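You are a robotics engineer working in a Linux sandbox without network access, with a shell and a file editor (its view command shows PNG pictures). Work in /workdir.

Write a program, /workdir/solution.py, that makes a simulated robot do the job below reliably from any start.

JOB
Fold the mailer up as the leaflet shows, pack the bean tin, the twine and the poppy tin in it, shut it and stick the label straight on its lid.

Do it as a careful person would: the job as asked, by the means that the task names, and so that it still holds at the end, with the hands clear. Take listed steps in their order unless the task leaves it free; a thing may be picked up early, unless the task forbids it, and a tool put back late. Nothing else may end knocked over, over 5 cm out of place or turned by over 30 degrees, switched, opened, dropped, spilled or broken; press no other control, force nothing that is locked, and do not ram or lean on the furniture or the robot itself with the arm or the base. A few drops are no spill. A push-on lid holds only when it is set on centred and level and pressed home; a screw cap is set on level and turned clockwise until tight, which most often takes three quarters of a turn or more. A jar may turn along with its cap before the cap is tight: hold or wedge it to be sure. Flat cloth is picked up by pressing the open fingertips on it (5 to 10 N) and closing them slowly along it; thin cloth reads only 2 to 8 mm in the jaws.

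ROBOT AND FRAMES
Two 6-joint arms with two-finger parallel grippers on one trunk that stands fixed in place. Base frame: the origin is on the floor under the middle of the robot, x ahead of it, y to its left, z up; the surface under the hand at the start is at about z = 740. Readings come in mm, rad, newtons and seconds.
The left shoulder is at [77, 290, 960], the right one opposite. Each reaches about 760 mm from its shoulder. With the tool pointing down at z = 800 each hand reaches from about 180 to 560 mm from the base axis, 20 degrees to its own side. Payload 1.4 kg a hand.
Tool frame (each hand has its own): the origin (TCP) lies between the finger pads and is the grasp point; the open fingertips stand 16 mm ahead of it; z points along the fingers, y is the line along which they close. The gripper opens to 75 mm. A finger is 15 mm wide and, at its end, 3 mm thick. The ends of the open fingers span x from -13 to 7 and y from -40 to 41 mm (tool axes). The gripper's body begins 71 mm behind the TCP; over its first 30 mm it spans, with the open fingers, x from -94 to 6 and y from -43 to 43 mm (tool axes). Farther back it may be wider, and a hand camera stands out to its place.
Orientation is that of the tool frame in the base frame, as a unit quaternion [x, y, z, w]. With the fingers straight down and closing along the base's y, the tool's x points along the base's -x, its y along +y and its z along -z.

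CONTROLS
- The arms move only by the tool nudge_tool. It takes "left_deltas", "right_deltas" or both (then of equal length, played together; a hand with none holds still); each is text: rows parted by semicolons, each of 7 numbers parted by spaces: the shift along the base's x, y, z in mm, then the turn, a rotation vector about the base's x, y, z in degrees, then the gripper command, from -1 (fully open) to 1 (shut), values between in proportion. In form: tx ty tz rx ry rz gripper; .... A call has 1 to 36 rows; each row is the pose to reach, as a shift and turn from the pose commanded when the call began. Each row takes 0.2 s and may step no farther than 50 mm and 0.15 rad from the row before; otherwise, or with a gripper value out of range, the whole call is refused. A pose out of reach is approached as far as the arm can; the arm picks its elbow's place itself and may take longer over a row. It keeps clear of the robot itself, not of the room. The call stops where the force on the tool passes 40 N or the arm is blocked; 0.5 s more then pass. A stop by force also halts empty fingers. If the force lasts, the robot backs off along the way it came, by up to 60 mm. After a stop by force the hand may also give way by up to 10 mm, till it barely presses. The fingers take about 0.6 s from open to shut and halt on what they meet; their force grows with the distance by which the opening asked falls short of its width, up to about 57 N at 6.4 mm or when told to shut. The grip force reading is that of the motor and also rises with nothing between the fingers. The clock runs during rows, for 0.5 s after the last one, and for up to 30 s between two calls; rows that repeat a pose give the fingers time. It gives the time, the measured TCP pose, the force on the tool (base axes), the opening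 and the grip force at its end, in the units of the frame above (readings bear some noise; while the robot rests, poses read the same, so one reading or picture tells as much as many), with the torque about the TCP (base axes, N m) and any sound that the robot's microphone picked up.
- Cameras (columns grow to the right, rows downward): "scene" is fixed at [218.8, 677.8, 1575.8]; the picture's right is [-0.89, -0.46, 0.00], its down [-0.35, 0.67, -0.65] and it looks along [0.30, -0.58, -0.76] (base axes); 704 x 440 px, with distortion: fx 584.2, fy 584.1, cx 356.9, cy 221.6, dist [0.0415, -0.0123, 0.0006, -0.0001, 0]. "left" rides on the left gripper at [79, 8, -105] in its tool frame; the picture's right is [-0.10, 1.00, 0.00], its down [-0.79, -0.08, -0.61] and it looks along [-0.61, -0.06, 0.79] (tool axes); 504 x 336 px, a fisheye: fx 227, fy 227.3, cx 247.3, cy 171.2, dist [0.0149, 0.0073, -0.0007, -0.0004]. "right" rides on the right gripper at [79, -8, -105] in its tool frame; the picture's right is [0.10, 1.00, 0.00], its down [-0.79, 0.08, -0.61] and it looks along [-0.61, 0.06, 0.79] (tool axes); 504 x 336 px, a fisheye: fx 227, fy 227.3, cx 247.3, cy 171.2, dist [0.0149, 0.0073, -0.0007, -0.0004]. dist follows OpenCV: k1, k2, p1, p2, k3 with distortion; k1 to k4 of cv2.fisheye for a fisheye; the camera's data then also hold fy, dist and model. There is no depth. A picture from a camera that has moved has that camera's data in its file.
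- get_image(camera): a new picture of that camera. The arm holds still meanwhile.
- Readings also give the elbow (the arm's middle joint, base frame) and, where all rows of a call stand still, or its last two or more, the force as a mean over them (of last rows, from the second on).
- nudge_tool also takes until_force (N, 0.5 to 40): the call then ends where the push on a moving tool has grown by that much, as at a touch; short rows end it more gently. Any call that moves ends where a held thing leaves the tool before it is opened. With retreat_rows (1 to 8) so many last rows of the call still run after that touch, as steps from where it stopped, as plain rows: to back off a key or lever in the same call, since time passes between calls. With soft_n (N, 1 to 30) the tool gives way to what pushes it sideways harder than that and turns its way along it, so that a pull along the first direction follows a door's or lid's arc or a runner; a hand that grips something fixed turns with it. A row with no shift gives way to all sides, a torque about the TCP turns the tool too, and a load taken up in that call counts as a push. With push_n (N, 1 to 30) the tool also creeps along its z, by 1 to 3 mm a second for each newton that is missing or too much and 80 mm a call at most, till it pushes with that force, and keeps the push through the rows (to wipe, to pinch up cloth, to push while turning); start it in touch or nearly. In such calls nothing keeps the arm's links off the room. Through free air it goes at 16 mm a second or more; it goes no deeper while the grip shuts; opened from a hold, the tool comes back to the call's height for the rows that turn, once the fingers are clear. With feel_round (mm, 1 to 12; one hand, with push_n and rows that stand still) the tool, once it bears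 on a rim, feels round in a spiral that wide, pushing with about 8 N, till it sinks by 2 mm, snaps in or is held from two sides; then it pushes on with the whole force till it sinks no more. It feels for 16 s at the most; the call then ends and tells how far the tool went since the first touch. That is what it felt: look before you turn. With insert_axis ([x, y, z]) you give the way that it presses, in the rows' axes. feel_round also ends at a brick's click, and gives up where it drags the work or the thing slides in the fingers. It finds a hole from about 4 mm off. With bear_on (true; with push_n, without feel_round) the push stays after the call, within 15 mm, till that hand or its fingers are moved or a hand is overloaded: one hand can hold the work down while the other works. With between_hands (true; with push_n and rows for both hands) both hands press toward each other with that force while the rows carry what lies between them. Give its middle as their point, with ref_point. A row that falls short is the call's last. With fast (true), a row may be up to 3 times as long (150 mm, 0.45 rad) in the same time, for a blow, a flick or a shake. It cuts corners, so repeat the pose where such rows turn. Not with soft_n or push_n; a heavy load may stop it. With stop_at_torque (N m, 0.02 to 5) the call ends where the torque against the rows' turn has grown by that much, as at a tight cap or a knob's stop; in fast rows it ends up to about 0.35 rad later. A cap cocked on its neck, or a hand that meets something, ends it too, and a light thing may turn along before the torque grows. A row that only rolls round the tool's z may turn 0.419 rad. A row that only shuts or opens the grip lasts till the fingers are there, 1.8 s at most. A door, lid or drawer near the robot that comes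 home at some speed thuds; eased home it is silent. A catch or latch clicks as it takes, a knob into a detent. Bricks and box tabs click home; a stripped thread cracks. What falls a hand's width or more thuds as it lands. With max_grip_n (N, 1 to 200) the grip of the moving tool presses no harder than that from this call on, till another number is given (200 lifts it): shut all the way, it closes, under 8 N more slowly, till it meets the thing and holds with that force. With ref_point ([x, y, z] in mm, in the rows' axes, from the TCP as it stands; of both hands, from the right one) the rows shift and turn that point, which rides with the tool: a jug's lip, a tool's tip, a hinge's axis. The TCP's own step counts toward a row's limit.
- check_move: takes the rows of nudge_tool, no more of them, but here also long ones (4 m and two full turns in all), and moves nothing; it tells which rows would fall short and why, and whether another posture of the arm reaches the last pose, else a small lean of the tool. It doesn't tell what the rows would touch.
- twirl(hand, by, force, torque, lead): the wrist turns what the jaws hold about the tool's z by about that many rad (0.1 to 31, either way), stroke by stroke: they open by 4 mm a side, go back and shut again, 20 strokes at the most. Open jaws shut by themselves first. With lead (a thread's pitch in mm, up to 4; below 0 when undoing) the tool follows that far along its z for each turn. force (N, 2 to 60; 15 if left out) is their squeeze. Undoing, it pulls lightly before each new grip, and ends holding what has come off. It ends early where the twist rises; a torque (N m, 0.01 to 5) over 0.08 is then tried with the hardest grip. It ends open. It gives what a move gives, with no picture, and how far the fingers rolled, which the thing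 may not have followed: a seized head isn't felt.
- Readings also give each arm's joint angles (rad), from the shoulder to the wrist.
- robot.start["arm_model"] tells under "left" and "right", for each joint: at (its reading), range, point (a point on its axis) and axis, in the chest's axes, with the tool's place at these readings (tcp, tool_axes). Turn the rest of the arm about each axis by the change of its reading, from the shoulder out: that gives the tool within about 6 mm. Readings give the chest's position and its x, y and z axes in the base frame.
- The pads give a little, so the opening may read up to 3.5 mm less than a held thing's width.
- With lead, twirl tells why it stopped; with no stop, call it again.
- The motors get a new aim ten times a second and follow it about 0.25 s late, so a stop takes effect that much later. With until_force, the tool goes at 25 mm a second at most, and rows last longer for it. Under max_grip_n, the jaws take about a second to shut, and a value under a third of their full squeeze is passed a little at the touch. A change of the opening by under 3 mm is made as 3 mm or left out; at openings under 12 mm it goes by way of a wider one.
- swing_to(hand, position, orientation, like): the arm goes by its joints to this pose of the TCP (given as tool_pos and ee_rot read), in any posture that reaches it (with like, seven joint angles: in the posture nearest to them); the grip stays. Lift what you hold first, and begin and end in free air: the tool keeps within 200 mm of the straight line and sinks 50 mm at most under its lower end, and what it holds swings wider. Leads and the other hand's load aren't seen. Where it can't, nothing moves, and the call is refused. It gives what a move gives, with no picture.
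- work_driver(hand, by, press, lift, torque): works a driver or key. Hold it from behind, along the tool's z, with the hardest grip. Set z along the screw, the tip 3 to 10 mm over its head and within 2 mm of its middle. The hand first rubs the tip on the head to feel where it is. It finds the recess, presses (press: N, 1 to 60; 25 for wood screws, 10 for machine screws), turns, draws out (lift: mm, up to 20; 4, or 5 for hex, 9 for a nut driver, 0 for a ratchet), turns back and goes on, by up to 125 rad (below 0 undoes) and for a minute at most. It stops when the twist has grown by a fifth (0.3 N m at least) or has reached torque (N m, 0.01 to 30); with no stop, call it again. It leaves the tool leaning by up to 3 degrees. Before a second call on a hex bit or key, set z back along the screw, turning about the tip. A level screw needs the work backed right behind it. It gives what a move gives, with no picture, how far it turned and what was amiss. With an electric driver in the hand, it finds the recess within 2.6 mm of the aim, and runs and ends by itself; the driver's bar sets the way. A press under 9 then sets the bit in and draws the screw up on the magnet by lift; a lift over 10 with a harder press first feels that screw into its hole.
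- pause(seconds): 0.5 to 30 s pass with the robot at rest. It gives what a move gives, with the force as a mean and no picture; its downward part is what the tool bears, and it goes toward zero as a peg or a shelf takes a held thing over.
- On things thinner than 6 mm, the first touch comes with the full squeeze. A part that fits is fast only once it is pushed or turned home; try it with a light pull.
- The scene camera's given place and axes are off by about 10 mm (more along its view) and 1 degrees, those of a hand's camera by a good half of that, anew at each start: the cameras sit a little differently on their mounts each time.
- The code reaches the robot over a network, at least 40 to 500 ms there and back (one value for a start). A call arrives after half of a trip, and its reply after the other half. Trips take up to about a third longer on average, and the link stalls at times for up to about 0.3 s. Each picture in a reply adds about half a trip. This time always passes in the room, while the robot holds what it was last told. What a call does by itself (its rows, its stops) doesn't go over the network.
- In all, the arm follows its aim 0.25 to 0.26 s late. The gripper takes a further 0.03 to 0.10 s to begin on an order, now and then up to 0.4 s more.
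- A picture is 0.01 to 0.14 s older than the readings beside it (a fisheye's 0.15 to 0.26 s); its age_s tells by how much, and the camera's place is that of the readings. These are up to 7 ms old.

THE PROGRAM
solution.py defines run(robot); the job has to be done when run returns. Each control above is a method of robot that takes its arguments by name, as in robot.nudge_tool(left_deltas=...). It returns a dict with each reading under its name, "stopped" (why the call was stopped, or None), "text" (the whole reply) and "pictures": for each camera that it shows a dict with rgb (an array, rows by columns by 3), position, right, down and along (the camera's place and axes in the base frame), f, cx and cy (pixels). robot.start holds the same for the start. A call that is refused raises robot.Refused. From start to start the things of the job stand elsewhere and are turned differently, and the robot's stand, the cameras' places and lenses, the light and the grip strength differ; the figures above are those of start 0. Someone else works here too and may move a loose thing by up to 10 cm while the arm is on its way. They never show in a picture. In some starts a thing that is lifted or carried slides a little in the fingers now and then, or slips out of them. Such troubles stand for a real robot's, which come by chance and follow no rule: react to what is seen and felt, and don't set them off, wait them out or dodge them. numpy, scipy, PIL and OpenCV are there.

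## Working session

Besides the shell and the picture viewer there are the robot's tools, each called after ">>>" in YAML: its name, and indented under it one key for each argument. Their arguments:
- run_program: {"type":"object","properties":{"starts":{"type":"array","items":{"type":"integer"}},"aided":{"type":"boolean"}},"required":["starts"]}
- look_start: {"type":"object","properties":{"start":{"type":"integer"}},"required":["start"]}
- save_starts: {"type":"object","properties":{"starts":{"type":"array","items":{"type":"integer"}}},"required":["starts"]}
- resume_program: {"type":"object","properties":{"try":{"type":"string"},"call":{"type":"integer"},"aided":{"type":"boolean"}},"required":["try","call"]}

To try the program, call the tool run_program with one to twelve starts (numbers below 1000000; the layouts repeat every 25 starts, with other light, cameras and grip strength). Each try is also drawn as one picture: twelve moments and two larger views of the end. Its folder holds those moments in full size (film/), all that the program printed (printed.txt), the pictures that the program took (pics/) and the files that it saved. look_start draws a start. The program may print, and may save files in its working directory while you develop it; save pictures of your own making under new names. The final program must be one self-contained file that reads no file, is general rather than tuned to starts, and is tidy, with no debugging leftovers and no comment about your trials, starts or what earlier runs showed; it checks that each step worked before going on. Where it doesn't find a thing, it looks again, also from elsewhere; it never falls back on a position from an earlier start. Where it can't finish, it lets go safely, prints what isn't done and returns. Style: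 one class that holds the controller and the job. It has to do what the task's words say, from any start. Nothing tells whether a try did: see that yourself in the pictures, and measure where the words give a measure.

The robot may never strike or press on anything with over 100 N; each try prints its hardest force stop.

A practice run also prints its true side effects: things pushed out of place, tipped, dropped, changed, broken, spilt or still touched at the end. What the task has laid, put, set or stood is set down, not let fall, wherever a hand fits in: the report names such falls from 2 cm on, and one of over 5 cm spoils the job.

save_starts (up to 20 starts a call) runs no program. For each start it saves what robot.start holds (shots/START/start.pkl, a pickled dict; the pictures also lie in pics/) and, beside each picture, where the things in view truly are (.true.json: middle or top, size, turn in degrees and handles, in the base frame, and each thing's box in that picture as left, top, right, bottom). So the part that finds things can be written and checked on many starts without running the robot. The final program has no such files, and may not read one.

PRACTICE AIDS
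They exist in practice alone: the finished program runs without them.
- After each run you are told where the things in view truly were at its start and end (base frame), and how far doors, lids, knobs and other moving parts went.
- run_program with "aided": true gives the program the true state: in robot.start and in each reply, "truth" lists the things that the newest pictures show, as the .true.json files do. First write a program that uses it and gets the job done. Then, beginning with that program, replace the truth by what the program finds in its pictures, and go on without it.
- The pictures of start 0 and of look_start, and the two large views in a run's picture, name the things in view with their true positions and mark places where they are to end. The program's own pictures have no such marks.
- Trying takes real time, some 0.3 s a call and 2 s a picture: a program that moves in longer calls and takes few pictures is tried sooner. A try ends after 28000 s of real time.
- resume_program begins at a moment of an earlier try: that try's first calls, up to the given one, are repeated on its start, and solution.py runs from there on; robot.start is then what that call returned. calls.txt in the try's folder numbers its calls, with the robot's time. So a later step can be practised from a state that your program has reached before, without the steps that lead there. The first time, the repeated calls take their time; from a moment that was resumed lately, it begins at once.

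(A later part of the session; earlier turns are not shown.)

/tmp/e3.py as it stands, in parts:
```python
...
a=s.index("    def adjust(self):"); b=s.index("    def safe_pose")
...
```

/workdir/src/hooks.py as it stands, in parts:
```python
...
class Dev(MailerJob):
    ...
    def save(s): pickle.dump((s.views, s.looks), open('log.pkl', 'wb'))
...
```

View /tmp/a.png

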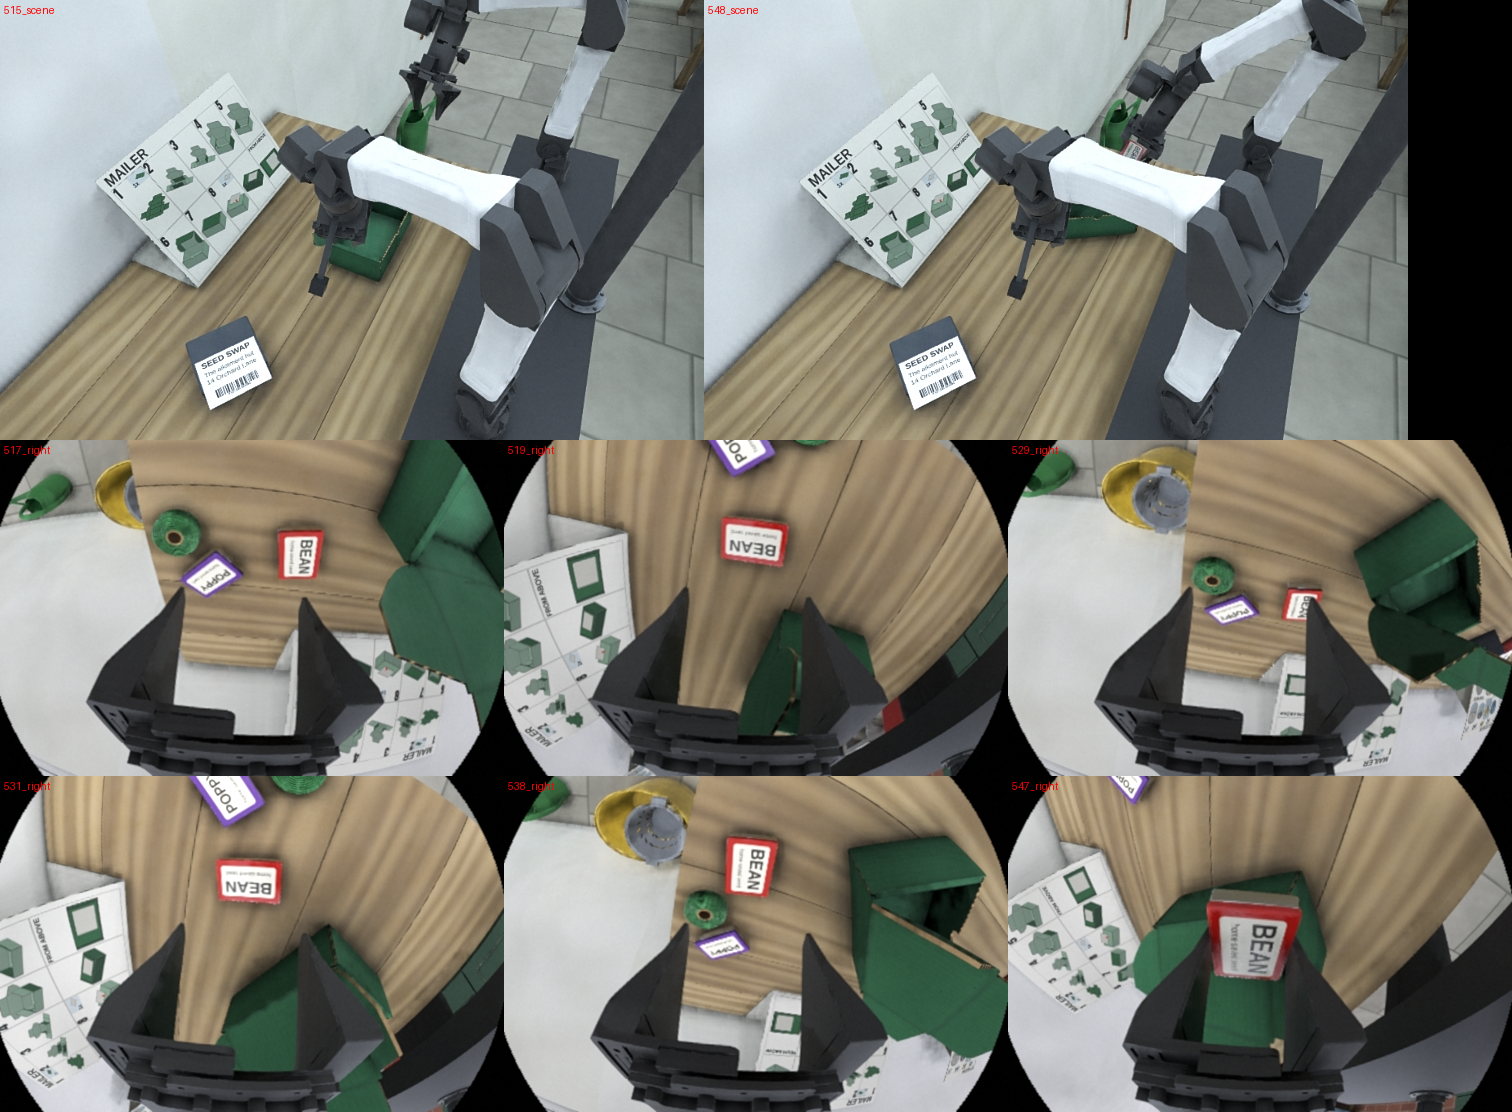

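```bash
cd /workdir; cat src/p6_fold.py
```

```text
    # ------------------------------------------------------------ making room

    def prepare(self):
        """Calibrate, find everything, clear the goods away and bring the blank before the robot."""
        self.survey_table(self.calibrate({'right': 11, 'left': 10}))
        self.spread_arms()
        for name in (*GOODS, 'label'):
            self.find(name)
        self.work_x = min(392, self.table.near + 112) if self.table.near > 235 else min(375, self.table.far - 328)
        self.hold_x = np.clip(self.table.near + 64, 388, 396)
        ear_y = self.lane(EAR_ROOM, self.hold_x, 0)
        self.work_y = self.lane(FLAT_ROOM, self.work_x, max(-56, ear_y))
        swept = [np.add(HAND_ROOM, [x, self.work_y]) for x in (self.work_x, 400)]
        swept.append(np.add(oblong(-70, 70, -STRIP_END - 15, 0), [self.hold_x, ear_y]))
        yaw = wrapped(self.angle('yaw'))
        for x, y, turn in np.linspace([*self.state[:2], yaw], [self.work_x, self.work_y, 0], 16):
            swept += [(outline[:, :2] - [x, y]) * (1 + abs(yaw) / 1000) + [x, y]
                      for outline in panel_outlines(flat_state(x, y, turn))]
        self.park('left')
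        self.clear_away(swept)
        self.rise('right', 150)
        self.look('right', LOW_VIEW)
        self.bring(self.work_x, self.work_y)
        self.calibrate({'right': 12, 'left': 13})
        self.fly('left', *HIGH_VIEW)

    def lane(self, room, x, y):
        """How far to the right of this place the mailer has to be for the left hand to clear the label feeder."""
        feeder = drawn([self.footprint('label')])
        return next((lane for lane in np.arange(y, -220, -4) if not (drawn([np.add(room, [x, lane])]) & feeder).any()),
                    -220)

    def plan_drag(self, x, y):
        """Start and end of a fingertip that draws the mailer toward a place, clear of all else; and the new state."""
        flat, table = self.angle('back') < 8, self.table
        spots = [complex(along, across) for along in (-40, 0, 40) for across in range(-220, 221, 22)
                 if abs(across) < 165 or self.angle('right inner') < 8]
        spots += [complex(along, across) for along in (100, 170, 230) for across in (-60, 0, 60)]
        slides = np.outer(np.geomspace(10, 200, 10), np.exp(1j * np.radians(range(0, 360, 15))))
        spots, slides = (part.ravel() for part in np.meshgrid([spot for spot in spots if flat or spot.real < -20],
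                                                              slides))
        origin, yaw = complex(*self.state[:2]), np.radians(wrapped(self.angle('yaw')))
        middles, yaws = dragged(origin + DRAG_MIDDLE * np.exp(1j * yaw), yaw, spots, slides)
        tips = origin + spots * np.exp(1j * yaw) + [0 * slides, slides * (1 + 5 / np.abs(slides))]

        room = distances([self.footprint(name)
                          for name in self.things] + [oblong(table.far + 12, 999, -620, 660)] * int(flat))
        rims = middles[..., None] + (blank_rim() - DRAG_MIDDLE) * np.exp(1j * yaws[..., None])
        crowding = np.maximum(0, 12 - on_map(room, rims).min(-1)).max(0)
        overhang = np.maximum(0, np.maximum(table.near + 95 - middles.real, table.right + 140 - middles.imag)).max(0)
        stretch = np.maximum(0, np.abs(tips - complex(*shoulder('right')[:2])) - 500).max(0)
        barred = ((tips.real < max(280, table.near + 25)) | (tips.imag < table.right + 25)
                  | (on_map(distances([self.footprint('label')]), tips) < 90)).any(0) | (stretch > 140)
        miss = np.hypot(np.abs(middles[-1] - complex(x + DRAG_MIDDLE, y)), (250 + 150 * abs(yaw)) * yaws[-1])
        best = np.argmin(miss + 2 * crowding + 3 * overhang + 0.2 * stretch + 1e4 * barred)

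        state, place = self.state.copy(), middles[-1, best] - DRAG_MIDDLE * np.exp(1j * yaws[-1, best])
        state[[0, 1, 5]] = place.real, place.imag, self.angle('yaw') + np.degrees(yaws[-1, best] - yaw)
        return *(np.array([tip.real, tip.imag, TABLE + CARD / 2 + 3]) for tip in tips[:, best]), state

    def near(self, x, y, slack):
        """Whether the mailer lies at this place, square to the robot, within (mm, mm, degrees)."""
        return bool(np.all(np.abs([self.angle('x') - x, self.angle('y') - y, wrapped(self.angle('yaw'))]) < slack))

    def bring(self, x, y):
        """Slide the unfolded mailer to a place."""
        def drag(attempt):
            if not attempt:
                self.park('left')
            start, end, state = self.plan_drag(x, y)
            spin = state[5] - self.state[5]
            turn = yawed(-spin / 2) @ reaching('right', [start + 60 * UP, end + 60 * UP])[1]
            self.travel('right', start + 90 * UP, turn, 0)
            self.glide('right', dict(tip=start + 9 * UP, pace=20), dict(tip=start, pace=4))
            self.slide('right', end, yawed(spin) @ turn, 11)
            self.rise('right', 100)
            self.state = state
            self.look('right', LOW_VIEW, {'base': (0, 28)} if self.angle('back') > 8 else None)

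        self.until('the mailer cannot be brought into place', lambda: self.near(x, y, (9, 16, 3.5)), drag, 20)

    def carry(self, hand, x, y, yaw, press):
        """Move the mailer along with the hand that is on it."""
        tip, turn = self.arms[hand].goal
        spin = np.clip(wrapped(yaw - self.angle('yaw')), -40, 40)
        goal = np.r_[x, y, self.angle('z')] + yawed(spin) @ (tip - self.state[:3])
        way = unit(goal - tip)
        self.glide(hand, dict(load=(0.35 * way - UP) * press, rows=2),
                   dict(tip=goal + 3 * way, turn=yawed(spin) @ turn, pace=12),
                   dict(tip=goal, load=-press * UP, rows=2))
        self.expect(dict(x=x, y=y, yaw=self.angle('yaw') + spin))

    # ------------------------------------------------------------ breaking the creases

    def prise(self, hand, edge, inward, lean, top, length, gaps, spare):
        """Turn a flat panel up with one finger outside its free edge and the other pressing on its crease.

        The grip holds with an opening within `gaps`, which puts the inner finger on the panel, close to the crease.
        """
        inward, edge, upright = np.r_[inward, 0.], np.r_[edge, 0.], leaning(lean)
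        axis, half = np.cross(UP, inward), FULL_GAP / 2

        def load(angle, arm, force, moment=0):
            push = -force * unit(UP - 0.3 * about(axis, angle) @ upright[:, 2])
            return dict(push=push, twist=np.cross(about(axis, angle) @ inward * arm / 1000, push) + axis * moment)

        def turned(foot, arm, angle, **more):
            """The hand tilted about a point on its closing line, `arm` inward of its middle."""
            return step(foot - about(axis, angle) @ inward * arm, about(axis, angle) @ upright, **more)

        def tilt():
            closing = self.site(hand)[1].T @ self.pose(hand)[1][:, 1]
            return -np.degrees(np.arcsin(closing[2] * np.sign(closing @ inward)))

        def closing_line(arm):
            return self.where(hand) + about(axis, tilt()) @ inward * arm

        def grip(span):
            """Stand on the outer finger, tilt till the inner one bears too, and close till the edge is caught."""
            arm, slope = -self.opening(hand) / 2, -4.5
            foot = closing_line(arm)
            self.anchor(hand, turned=True)
            self.move(hand, turned(foot, arm, -6, **load(0, -30, 14), rows=4),
                      turned(foot, -span / 2, slope, **load(0, -15, 20), gap=span, rows=4))
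            for aim, bearing, closing in PRISE_STEPS:
                slope += np.clip(aim - tilt(), 0.2, 1.5)
                self.move(hand, turned(foot, -(span + closing) / 2, slope, **load(0, bearing, 20), rows=2),
                          step(gap=span - closing), max_grip_n=14)
                if self.reading[hand + '_grip_force'] > 9:
                    return

        overhangs = self.waypoint(hand, edge)['tip'][0] < self.table.near - 4
        foot, arm = (edge + inward * 70, half) if overhangs else (edge - inward * spare, -half)
        self.fly(hand, turned(foot, arm, -9)['at'] + 70 * UP, about(axis, -9) @ upright, FULL_GAP)
        self.move(hand, turned(foot + 22 * UP, arm, -9), turned(foot + 12 * UP, arm, -9, pace=4))
        foot -= 0.8 * (closing_line(arm) - foot) * [1, 1, 0]
        self.move(hand, turned(foot - 3 * UP, arm, -9, pace=3))
        if overhangs:
            self.anchor(hand, turned=True)
            self.move(hand, step(**load(0, half, 18), rows=2), step(gap=52, rows=2), max_grip_n=14)
        else:
            grip(FULL_GAP)
            if not gaps[0] <= self.opening(hand) <= gaps[1]:
                grip(min(FULL_GAP, gaps[1] + 1))
        start, gap = tilt(), self.opening(hand)
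        self.anchor(hand, turned=True)
        arm = max(gap, length) - gap / 2
        foot = closing_line(arm)
        self.move(hand, turned(foot, arm, start, **load(start, 0.7 * arm, 17), gap=max(0, gap - 15), rows=3),
                  *(turned(foot, arm, angle, **load(angle, arm, 17 - angle / 20, 0.15), rows=2 if angle == 3 else 1)
                    for angle in (3, *np.linspace(8, top, int(top / 5.5)))), wait(2), max_grip_n=12)
        self.move(hand, step(gap=FULL_GAP), max_grip_n=200)
        self.move(hand, step(push=NO_PUSH, rows=2), turned(foot + 22 * UP, arm, top - 8),
                  turned(foot + 110 * UP, arm, 0, pace=25))

    def break_crease(self, hands, crease, *grip):
        """The arms err differently, so where both reach, they take turns after every third miss."""
        def act(attempt):
            hand = hands[attempt // 3 % len(hands)]
            if not self.near(self.work_x, self.work_y, (22, 26, 7)):
                self.bring(self.work_x, self.work_y)
            self.fly(OTHER[hand], *HIGH_VIEW)
            self.prise(hand, *grip, (5, 8, 3)[attempt % 3])
            self.look(hand, LOW_VIEW, {crease: (-4, 40), **({'base': (0, 28)} if crease == 'back' else {})})

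        self.until(f'the {crease} crease is not broken', lambda: self.angle(crease) > 9, act, 14)

    def break_creases(self):
        """Lift the edges off the table a little, so that a finger can get under them."""
        self.look('right', LOW_VIEW)
        self.break_crease(['right'], 'front', (-134.3, 70), (1, 0), (0, 10, -90), 45, 73, (69.5, 76))
        for hand in ('right', 'left'):
            self.break_crease([hand], hand + ' inner', (0, STRIP_END), (0, -1), (14, 0, 0), 50, 70.5, (67, 76))
        self.break_crease(['right', 'left'], 'back', (131.4, 123), (-1, 0), (0, -5, -90), 62, 70, (64.5, 68))
        self.bring(np.clip(self.angle('x'), 372, 390), self.work_y)
        self.fly('left', *HIGH_VIEW)

    # ------------------------------------------------------------ front and back walls

    def behind_back_wall(self, angle, radius, off, lean, push=1., slide=0., y=62):
        """The step that puts the fingertips behind the back wall or the lid, this far from the bottom crease."""
        turn, shift = panel('back', back=angle)
        return step(turn @ [WALL_X + radius, y, -off] + shift, lean, push=turn @ [-slide, 0, push], pace=20)

    def reach_behind_lid(self, hand):
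        """Bring the fingertips behind the tuck flap; gives the angle at which they stand."""
        if self.angle('back') < 50:
            self.fly(hand, (200, 250, 150), (25, 45, 0), 0)
            self.move(hand, step((262, 135, 62), (30, 62, 0), pace=25), step((270, 110, 42), (30, 65, 0)),
                      step((274, 62, 38)))
            return 0
        self.fly(hand, (30, 230, 220), (15, 45, 0), 0)
        self.move(hand, self.behind_back_wall(50, 215, 25, (20, 55, 10), 0, y=150),
                  self.behind_back_wall(50, 215, 25, (20, 66, 10), 0))
        return 50

    def fold_back_wall(self, attempt):
        """Card springs back by half, so the wall is pressed nearly flat on the base."""
        hand, behind = 'right', self.behind_back_wall
        start = self.reach_behind_lid(hand)
        self.move(hand, *dwelling(2, (behind(angle, 215, off, lean)
                                      for angle, off, lean in BACK_SWEEP if angle > start)))
        self.move(hand, *dwelling(3, (behind(*values) for values in BACK_PRESS)))
        self.move(hand, behind(*BACK_PRESS[-1][:4], BACK_PRESS[-1][4] + 2 * attempt), wait(8 + 5 * attempt))
        self.move(hand, *(behind(*values) for values in BACK_RELEASE), step((120, 170, 260), (15, 45, 0), pace=25))
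        self.expect({'back': 86, 'base': 0, 'left back_ear': -20, 'right back_ear': -20})
        self.look(hand, HIGH_VIEW, {'back': (0, 100), 'lid': (-10, 30)})

    def fold_front_wall(self, attempt):
        """Hook the wall with one finger and fold it well past upright."""
        hand, y, lean = 'right', 15, (np.interp(self.angle('x'), [345, 360], [4, 12]), 28, -82)

        def hooked(angle, share=1.):
            gap = np.interp(angle, [30, 75], [FULL_GAP, 42])
            at = (on_panel('front', [-134.3, y, 0], front=angle) + [4, 0, -17] if angle < 80
                  else on_panel('front', [-119, y, -1.5], front=angle))
            push = (panel('front', front=angle)[0][:, 2] * np.interp(angle, [100, 140], [2.2, 3.2 + attempt])
                    + [np.interp(angle, [40, 80], [1.5, 0]), 0, 0])
            return step(at, (np.interp(angle, [75, 115], [lean[0], 22]), *lean[1:]), gap=gap, finger=-gap / 2,
                        push=share * push)

        start = self.angle('front') if self.angle('front') > 40 else 0
        self.fly(hand, (-90, 150, 200), (10, 20, -70), FULL_GAP)
        if start:
            self.fly(hand, (-135, y, 110), lean, finger=-37.5)
            self.move(hand, step((-135, y, 45), finger=-37.5))
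        else:
            self.fly(hand, (-145, y, 70), lean, finger=-37.5)
            self.move(hand, step((-145, y, 15), finger=-37.5), step((-145, y, 5), finger=-37.5, pace=4), wait(2),
                      step((-128, y, 5), finger=-37.5, push=(2.5, 0, 0), rows=4), wait(2))
        self.move(hand, *dwelling(3, (hooked(angle) for angle in (30, 45, 60, 75, 95, 115, 130) if angle > start - 15)),
                  wait(10))
        self.move(hand, *(hooked(angle, 0) for angle in (115, 100, 85)), step((-112, y, 55), lean, gap=60, finger=-30),
                  step((-115, y, 110), finger=-30, pace=20))
        self.fly(hand, (-90, 150, 200), (10, 20, -70))
        self.expect({'front': 66})
        self.look(hand, HIGH_VIEW, {'front': (0, 100)})

    def raise_front_wall(self):
        """The other hand holds the base in line with the push; anywhere else the mailer would turn about it."""
        self.hold_down('left', (32, 20), (-18, 24, -90), 14, 0, 85)
        self.expect({'base': 0})
        self.look('right', HIGH_VIEW, {'back': (0, 40)})
        self.until('the front wall does not stand', lambda: self.angle('front') > 54, self.fold_front_wall)
        self.rise('left', 150)

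    def raise_back_wall(self):
        """The other hand holds the end of the side strip, where the lid passes clear of it."""
        self.fly('left', (-30, 215, 150), (10, 15, 0), 52)
        self.hold_down('left', (-6, 198), (8, 12, 0), 18, 52, 100)
        self.expect({'left inner': 0})
        self.look('right', HIGH_VIEW, {'back': (0, 40)})
        self.until('the back wall does not stand', lambda: self.angle('back') > 81, self.fold_back_wall)
        self.rise('left', 100)
        self.expect({'left inner': 13})
        self.fly('left', *HIGH_VIEW)

    def hold_front_wall(self, hand, y, room):
        """Hold the mailer by its front wall, and that wall upright, where the other arm reaches all round."""
        x, y = self.hold_x, self.lane(room, self.hold_x, y) if hand == 'right' else y

        def carry(_):
            self.carry(hand, x, y, 0, 3)
            self.bear_down(hand, 12)
            self.look(OTHER[hand])

        if self.holder == hand:
            return
        self.release_front_wall()
        self.holder, top = hand, on_panel('front', [-128, 55, 0], front=self.angle('front'))[0]
        self.fly(hand, (-70, 190, 170), (0, 15, -80), 50)
        self.fly(hand, (top, 55, 115), (1.5, 20, -90))
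        self.move(hand, step((top, 55, 52), pace=12), step((-WALL_X - 1, 55, 48), pace=5, gap=0), wait(4),
                  max_grip_n=40)
        self.anchor(hand)
        self.bear_down(hand, 12)
        self.expect({'front': 90})
        self.look(OTHER[hand], HIGH_VIEW, {'front': (50, 100)})
        self.until('the mailer cannot be slid into place', lambda: self.near(x, y - 6, (12, 17, 4)), carry)

    def release_front_wall(self, unsure=None):
        hand, self.holder = self.holder, None
        if hand:
            self.move(hand, step(push=NO_PUSH, rows=2), step(gap=55, rows=4), max_grip_n=200)
            self.rise(hand, 125)
            self.look(hand, HIGH_VIEW, {'front': (50, 100), **(unsure or {})})

    # ------------------------------------------------------------ ears

    def fold_ear(self, hand, wall, force):
        """Sweep an ear round, low down, till it nearly lies on its wall."""
        ear, sign, stand = wall + '_ear', 1 if wall == 'back' else -1, self.angle(wall)
        now = self.angle(f'{hand} {ear}')
        first = now if now > 10 else min(-8, now)
        path = [(first, *EAR_SWEEP[wall][0][1:]), *(one for one in EAR_SWEEP[wall] if one[0] > first)]

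        def against(angle, off, lean, push=force):
            give = np.interp(angle, [90, 150], [0, 10]) if wall == 'back' and push else 0
            turn, shift = panel(ear, **{wall: max(stand - give, min(stand, 62)), ear: angle})
            radius = WALL_X + np.interp(angle, [30, 120], [16, 26])
            return step(turn @ [sign * radius, 132, -off] + shift, lean, push=turn[:, 2] * push)

        start = against(min(first, 0), path[0][1] + (20 if wall == 'back' else 12), None)['at']
        self.fly(hand, (-30, 220, 170), (10, 20, 0), 0)
        self.fly(hand, start + [0, 70, 50], path[0][2])
        self.move(hand, step(start + [0, 45, 5], pace=15), step(start), wait(2))
        self.move(hand, *dwelling(3, (against(*values) for values in path)), wait(8))
        jammed = np.linalg.norm((self.pose(hand)[0] - self.arms[hand].goal[0])[:2]) > 14
        out = against(75, 16, None)['at']
        self.move(hand, *(against(*values, 0) for values in EAR_SWEEP[wall][-2:2:-1]), step(out),
                  step(out - 80 * leaning(EAR_SWEEP[wall][3][2])[:, 2], pace=20),
                  step((-30, 200, 170), (10, 20, EAR_SWEEP[wall][3][2][2]), pace=30))
        self.expect({f'{hand} {ear}': 88})
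        self.look(hand, HIGH_VIEW, {f'{hand} {ear}': (-30, 110), wall: (55, 100)})
        if jammed:
            self.expect({f'{hand} {ear}': min(50, self.angle(f'{hand} {ear}'))})

    def fold_ears(self):
        def act(attempt):
            if attempt:
                self.release_front_wall()
            self.hold_front_wall(OTHER[hand], self.work_y, EAR_ROOM)
            self.fold_ear(hand, wall, 1.8 + 1.2 * attempt)

        for hand in ('left', 'right'):
            for wall in ('front', 'back'):
                self.until(f'the {hand} {wall} ear is not in', lambda: self.angle(f'{hand} {wall}_ear') > 55, act)

    def square_back_wall(self, hand):
        """Nudge the back wall upright; a side wall only rolls over ears that stand square."""
        def nudge(attempt):
            behind = self.behind_back_wall
            self.reach_behind_lid(hand)
            self.move(hand, *(behind(angle, 215, off, lean) for angle, off, lean in BACK_SWEEP[2:4]),
                      behind(87 + 4 * attempt, 215, 14.5, (9, 56, 5), 1 + attempt / 2), wait(3))
            self.move(hand, behind(80, 215, 16, (10, 62, 10), 0), behind(65, 215, 20, (15, 65, 15), 0),
                      behind(65, 239, 20, (15, 50, 10), 0, y=150))
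            self.look(hand, HIGH_VIEW, {'back': (60, 100), 'lid': (-10, 30)})

        for attempt, enough in enumerate((84, 82, 80)):
            if self.angle('back') < enough:
                nudge(attempt)

    # ------------------------------------------------------------ side walls

    def raise_strip(self, hand, hook):
        """Hook the strip by its end and swing it up, which sets the side wall's bottom crease."""
        def swung(angle, lean=None, push=0.):
            return step(on_panel('outer', [ROLL_X, STRIP_END - hook, 0], outer=angle), lean, pace=10 if push else 20,
                        push=panel('outer', outer=angle)[0][:, 2] * push - [0, bool(push) and angle < 30, 0])

        self.fly(hand, (-30, 220, 170), (10, 20, 0), 0)
        self.fly(hand, (ROLL_X, 262, 60), (5, 35, 0))
        self.move(hand, step((ROLL_X, 260, 15)), step((ROLL_X, 258, 3), pace=4),
                  step((ROLL_X, 256 - hook, 3), push=(0, -2, 0), rows=4))
        self.move(hand, *(swung(angle, (5 + angle / 9, 35 - angle / 9, 0), 0.8)
                          for angle in (8, 20, 35, 50, 65, 80, 95, 110)), wait(3))
        self.move(hand, *(swung(angle) for angle in (90, 70, 50)), step((ROLL_X, 230, 90), (10, 55, 0), pace=20))
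        self.expect({hand + ' outer': 44, hand + ' inner': 19})

    def roll_strip(self, hand, slack):
        """Iron the strip over the ears with the pad of the upper finger, top crease first.

        If it snags and pushes the holding hand away by more than `slack`, back off and give False.
        """
        def ironing(outer, top, inner, radius, lean, gap, push, drag=0.5, off=2):
            turn, shift = panel('inner', outer=outer, top=top, inner=inner)
            return step(turn @ [ROLL_X, INNER_Y + radius, -off] + shift, (np.interp(lean, [25, 55], [20, 12]), lean, 0),
                        gap=gap, finger=-gap / 2, push=push * (turn[:, 2] + drag * turn[:, 1]))

        self.fly(hand, (ROLL_X, 230, 90), (10, 55, 0))
        self.move(hand, ironing(43, 1, 25, 15, 55, 10, 0, off=25))
        held = self.pose(self.holder)[0]
        for values in ROLL_PATH:
            if not self.move(hand, ironing(*values),
                             wait(2)) or np.linalg.norm(self.pose(self.holder)[0] - held) > slack:
                self.move(hand, step(self.where(hand) - 110 * leaning(self.arms[hand].lean)[:, 2], push=NO_PUSH))
                return False
        return True

    def seat_strip(self, hand):
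        """Squeeze the rolled wall and rock it; True once the tabs have clicked into the base.

        Tilting the hand out lifts the inner side, so that its tabs pass over the base; tilting it in drives them down.
        """
        self.clicks = 0
        for _ in range(6):
            self.move(hand, step((ROLL_X, 95.5, 32), (20, 3, 0), push=(0, 0, -2), rows=3), step(gap=0, rows=3),
                      max_grip_n=14)
            width = self.opening(hand)
            if width < 2 or self.where(hand)[2] > 52:
                self.move(hand, step(self.where(hand), push=NO_PUSH, gap=30, rows=4), max_grip_n=200)
                break
            if width > 12:
                self.move(hand, step((ROLL_X, 96, 34), (20, 13, 0), push=NO_PUSH, rows=6), wait(2), max_grip_n=35)
            for lean in (4, -2, -6, -10):
                if width < 20 and self.clicks < 2 and (lean > 0 or self.opening(hand) < 14):
                    self.move(hand, step((ROLL_X, 95.5, 31), (20, lean, 0), push=(0, 0, -8), rows=4), wait(2),
                              max_grip_n=30)
            self.move(hand, step(push=NO_PUSH, rows=2), step(gap=30, rows=3), max_grip_n=200)
            if self.clicks:
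                break
        self.move(hand, step((ROLL_X - 10, 95.5, 120), (20, 3, 0), pace=20))
        return self.clicks > 0

    def press_ridge(self, hand):
        """Draw a bent strip upright by its ridge and press that down on the ears, which sets the top crease."""
        def on_ridge(outer, top, inward, down, off=1.5):
            return step(on_panel('top', [ROLL_X, INNER_Y, 0], outer=outer, top=top) + [0, 1, off], RIDGE_LEAN,
                        push=(0, -inward, -down), rows=2)

        start = self.angle(hand + ' outer')
        self.fly(hand, on_ridge(start, 38, 0, 0, 70)['at'], RIDGE_LEAN, 0)
        self.move(hand, on_ridge(start, 38, 0, 0, 14), on_ridge(start, 38, 1.5, 2), wait(2))
        self.move(hand, *dwelling(2, (on_ridge(outer, 42, 3, 3) for outer in (60, 70, 80, 90) if outer > start)))
        self.move(hand, on_ridge(90, 60, 4, 10), on_ridge(90, 88, 4, 20), wait(8))
        self.move(hand, on_ridge(90, 70, 2, 3), *(on_ridge(outer, 52, 0, 1) for outer in (78, 66, 55)),
                  on_ridge(55, 52, 0, 0, 70))

    def straddle_strip(self, hand):
        """Push a bent strip upright with one finger and close the other on its inner side."""
        def astride(outer, radius, lean, gap, push, off=1.5):
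            turn, shift = panel('outer', outer=outer)
            return step(turn @ [ROLL_X, WALL_Y + radius, -off] + shift, (15, lean, 0), gap=gap, finger=gap / 2,
                        push=push * turn[:, 2])

        self.fly(hand, (ROLL_X, 175, 75), (15, 55, 0), FULL_GAP, FULL_GAP / 2)
        self.move(hand, astride(50, 58, 55, FULL_GAP, 0, 22))
        self.move(hand, *dwelling(3, (astride(*values) for values in STRADDLE_PATH)))

    def roll_wall(self, hand):
        def bend():
            return self.angle(hand + ' top') + self.angle(hand + ' inner')

        def look():
            self.look(hand, HIGH_VIEW, {hand + ' outer': (0, 92), hand + ' inner': (0, 110), 'back': (60, 100)})

        def lift(attempt):
            self.raise_strip(hand, 16 + 4 * attempt)
            look()

        def act(attempt):
            self.until(f'the {hand} strip does not rise', lambda: self.angle(hand + ' outer') > 30, lift, 4)
            self.square_back_wall(hand)
            self.fly(hand, (-30, 220, 170), (10, 20, 0), 0)
            if bend() < 60:
                if not self.roll_strip(hand, 5.5 + 3 * attempt):
                    return look()
            elif self.angle(hand + ' outer') > 75:
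                self.fly(hand, (ROLL_X - 10, 95.5, 120), (20, 3, 0), 34)
            else:
                self.press_ridge(hand)
                self.straddle_strip(hand)
            if self.seat_strip(hand):
                self.locked = {**self.locked, **{f'{hand} {crease}': angle for crease, angle in ROLLED.items()}}
                self.locked.update(front=90, back=89.5)
                self.expect(self.locked)
            else:
                self.expect({hand + ' outer': 51, hand + ' top': 40, hand + ' inner': 70})
                look()
                if self.angle(hand + ' outer') > 75:
                    self.expect({f'{hand} {crease}': angle for crease, angle in ROLLED.items()})

        self.until(f'the {hand} wall is not rolled', lambda: hand + ' outer' in self.locked, act, 5)
        self.fly(hand, *HIGH_VIEW)

    def roll_right_wall(self):
        self.hold_front_wall('left', self.work_y, ROLL_ROOM)
        self.roll_wall('right')

    def roll_left_wall(self):
        self.hold_front_wall('right', self.work_y, ROLL_ROOM)
        self.roll_wall('left')
        self.carry('right', 390, -35, 0, 3)
        self.release_front_wall()
```

```bash
cd /workdir; ls runs/119_start5024/pics | grep png | tail -45 | tr '\n' ' '; python3 - <<'E'
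from PIL import Image, ImageDraw
d='runs/119_start5024/pics/'
import os
fs=sorted(f for f in os.listdir(d) if f.endswith('png'))
sel=[f for f in fs if 500<=int(f[:3])<=530]
print(sel)
W=Image.new('RGB',(1712,440*3))
row=0
for k in range(0,9,3):
    x=0
    for f in sorted(sel[k:k+3],key=lambda f:f[4:]):
        im=Image.open(d+f).convert('RGB')
        ImageDraw.Draw(im).text((4,4),f,fill=(255,0,0))
        W.paste(im,(x,row*440)); x+=im.width
    row+=1
W.save('/tmp/a.png')
E
```

```text
456_right.png 457_left.png 458_scene.png 464_right.png 465_left.png 466_scene.png 494_left.png 495_right.png 496_scene.png 502_left.png 503_right.png 504_scene.png 508_left.png 509_right.png 510_scene.png 517_left.png 518_right.png 519_scene.png 526_left.png 527_right.png 528_scene.png 535_left.png 536_right.png 537_scene.png 544_left.png 545_right.png 546_scene.png 553_right.png 554_left.png 555_scene.png 561_left.png 562_right.png 563_scene.png 570_left.png 571_right.png 572_scene.png 579_left.png 580_right.png 581_scene.png 588_left.png 589_right.png 590_scene.png 597_left.png 598_right.png 599_scene.png ['502_left.png', '503_right.png', '504_scene.png', '508_left.png', '509_right.png', '510_scene.png', '517_left.png', '518_right.png', '519_scene.png', '526_left.png', '527_right.png', '528_scene.png']
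```

View /tmp/a.png

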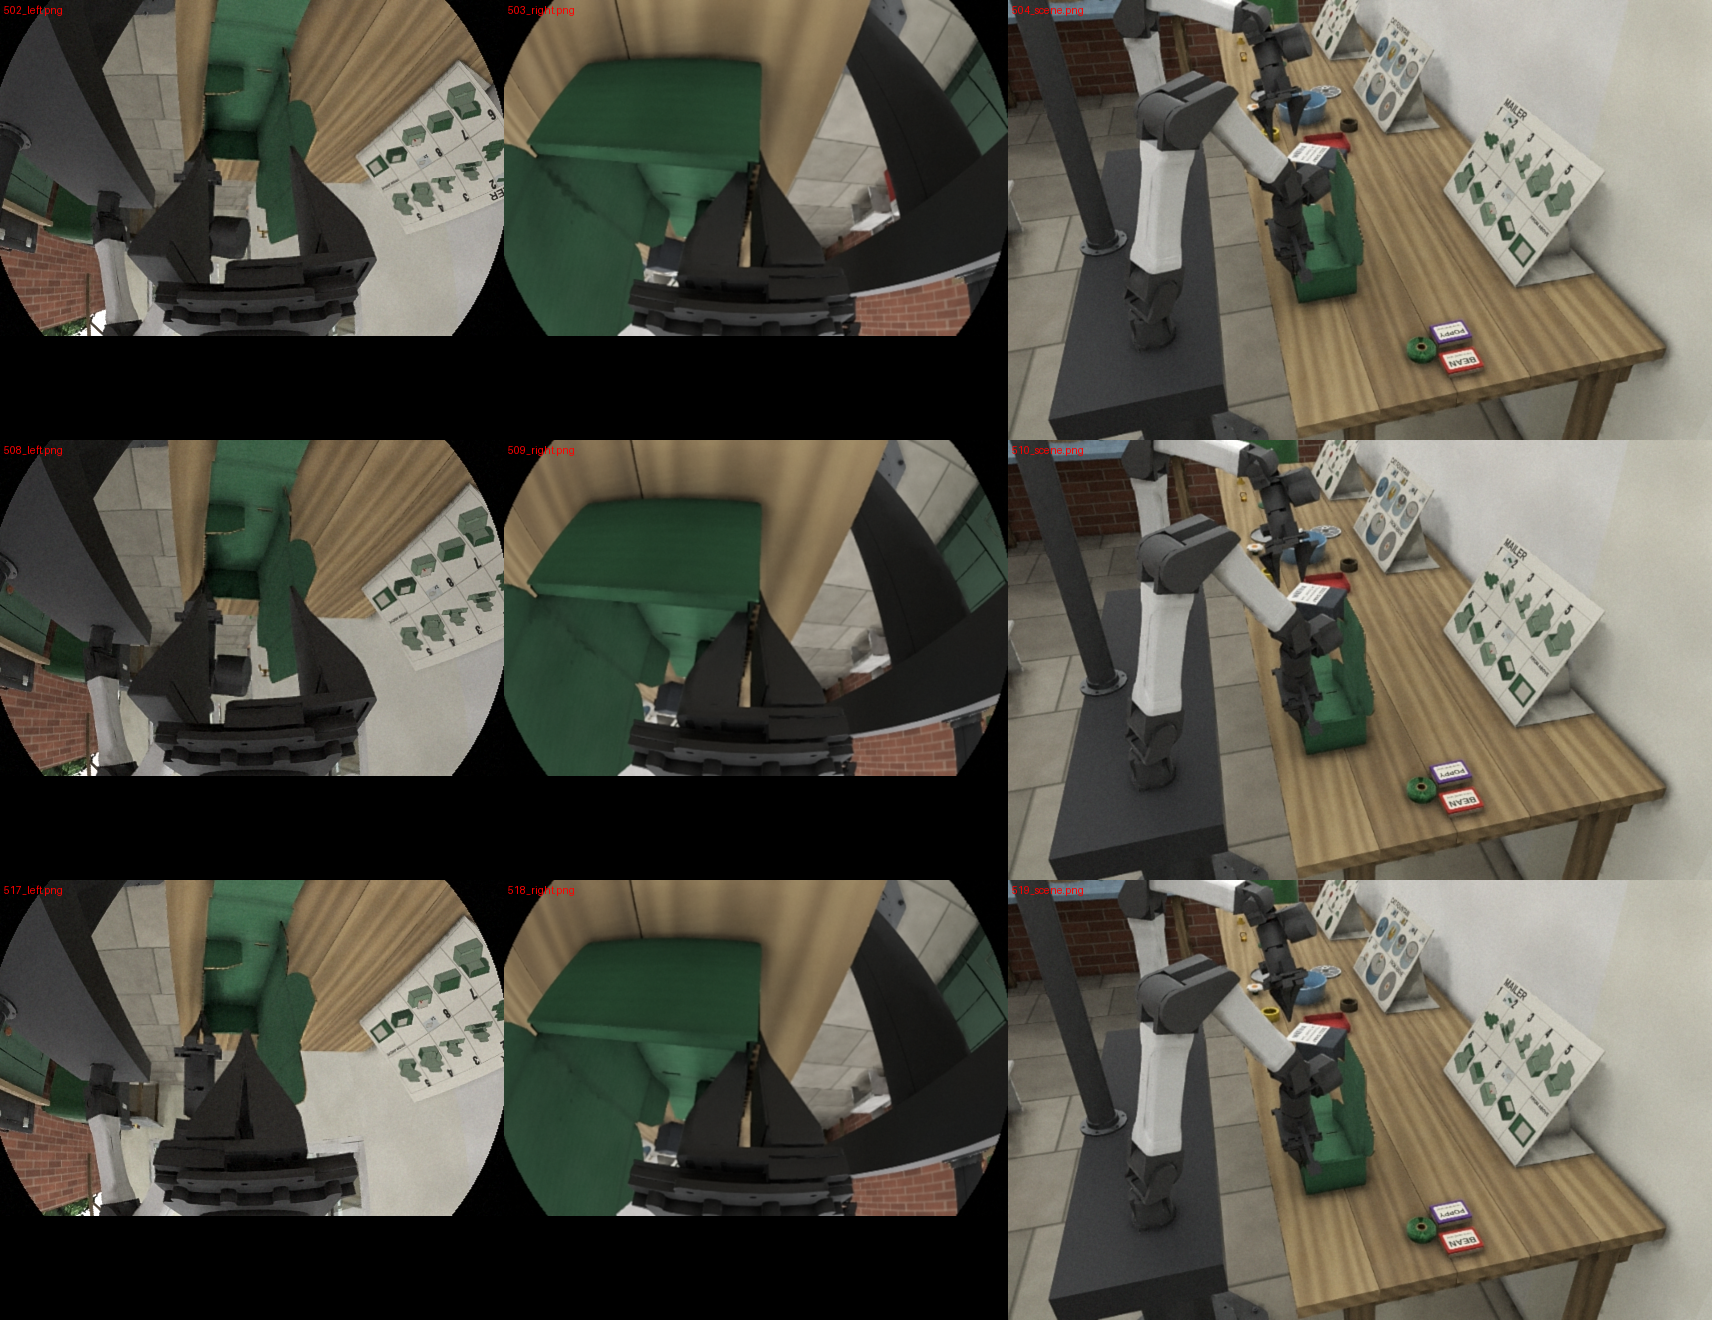

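```bash
cd /workdir; ls runs/119_start5024/film; python3 - <<'E'
from PIL import Image, ImageDraw
import os
d='runs/119_start5024/'
fs=sorted(os.listdir(d+'film'))[-3:]
ims=[Image.open(d+'film/'+f).convert('RGB') for f in fs]
print([i.size for i in ims])
W=Image.new('RGB',(1800,1200))
x=0
for f,im in zip(fs,ims):
    im=im.resize((600,int(600*im.height/im.width))); ImageDraw.Draw(im).text((4,4),f,fill=(255,0,0)); W.paste(im,(x,0)); x+=600
x=0
for n in ('517_left','544_left','597_left'):
    im=Image.open(d+'pics/'+n+'.png').convert('RGB').crop((170,0,340,200)).resize((595,700),Image.LANCZOS)
    ImageDraw.Draw(im).text((4,4),n,fill=(255,0,0)); W.paste(im,(x,480)); x+=600
W.save('/tmp/a.png')
E
grep -n get_image runs/119_start5024/calls.txt | tail -40 | awk '{print $1,$2}' | tr '\n' ';'; sed -n '455,490p' runs/119_start5024/calls.txt | tr '\n' ';'
```

```text
00_0s.png
01_93s.png
02_202s.png
03_434s.png
04_547s.png
05_691s.png
06_865s.png
07_964s.png
08_1054s.png
09_1136s.png
10_1210s.png
11_1295s.png
[(640, 400), (640, 400), (640, 400)]
425:425 984.5;452:452 1042.5;453:453 1042.9;454:454 1043.4;460:460 1053.2;461:461 1053.7;462:462 1054.1;466:466 1059.7;467:467 1060.2;468:468 1060.6;475:475 1084.3;476:476 1084.8;477:477 1085.2;484:484 1109.7;485:485 1110.2;486:486 1110.6;493:493 1135.2;494:494 1135.7;495:495 1136.2;502:502 1160.8;503:503 1161.2;504:504 1161.7;511:511 1174.0;512:512 1174.5;513:513 1174.9;519:519 1184.6;520:520 1185.0;521:521 1185.5;528:528 1209.2;529:529 1209.6;530:530 1210.1;537:537 1234.5;538:538 1235.0;539:539 1235.5;546:546 1260.0;547:547 1260.4;548:548 1260.9;555:555 1285.6;556:556 1286.1;557:557 1286.5;455 1045.3 s nudge_tool;456 1047.2 s nudge_tool;457 1050.3 s nudge_tool;458 1051.7 s nudge_tool;459 1052.9 s nudge_tool;460 1053.2 s get_image;461 1053.7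 s get_image;462 1054.1 s get_image;463 1056.8 s nudge_tool;464 1058.2 s nudge_tool;465 1059.4 s nudge_tool;466 1059.7 s get_image;467 1060.2 s get_image;468 1060.6 s get_image;469 1064.0 s nudge_tool;470 1065.8 s nudge_tool;471 1069.3 s nudge_tool;472 1076.5 s nudge_tool;473 1080.4 s nudge_tool;474 1084.0 s nudge_tool;475 1084.3 s get_image;476 1084.8 s get_image;477 1085.2 s get_image;478 1089.5 s nudge_tool;479 1091.3 s nudge_tool;480 1094.7 s nudge_tool;481 1102.0 s nudge_tool;482 1105.8 s nudge_tool;483 1109.4 s nudge_tool;484 1109.7 s get_image;485 1110.2 s get_image;486 1110.6 s get_image;487 1115.0 s nudge_tool;488 1116.8 s nudge_tool;489 1120.2 s nudge_tool;490 1127.5 s nudge_tool;
```

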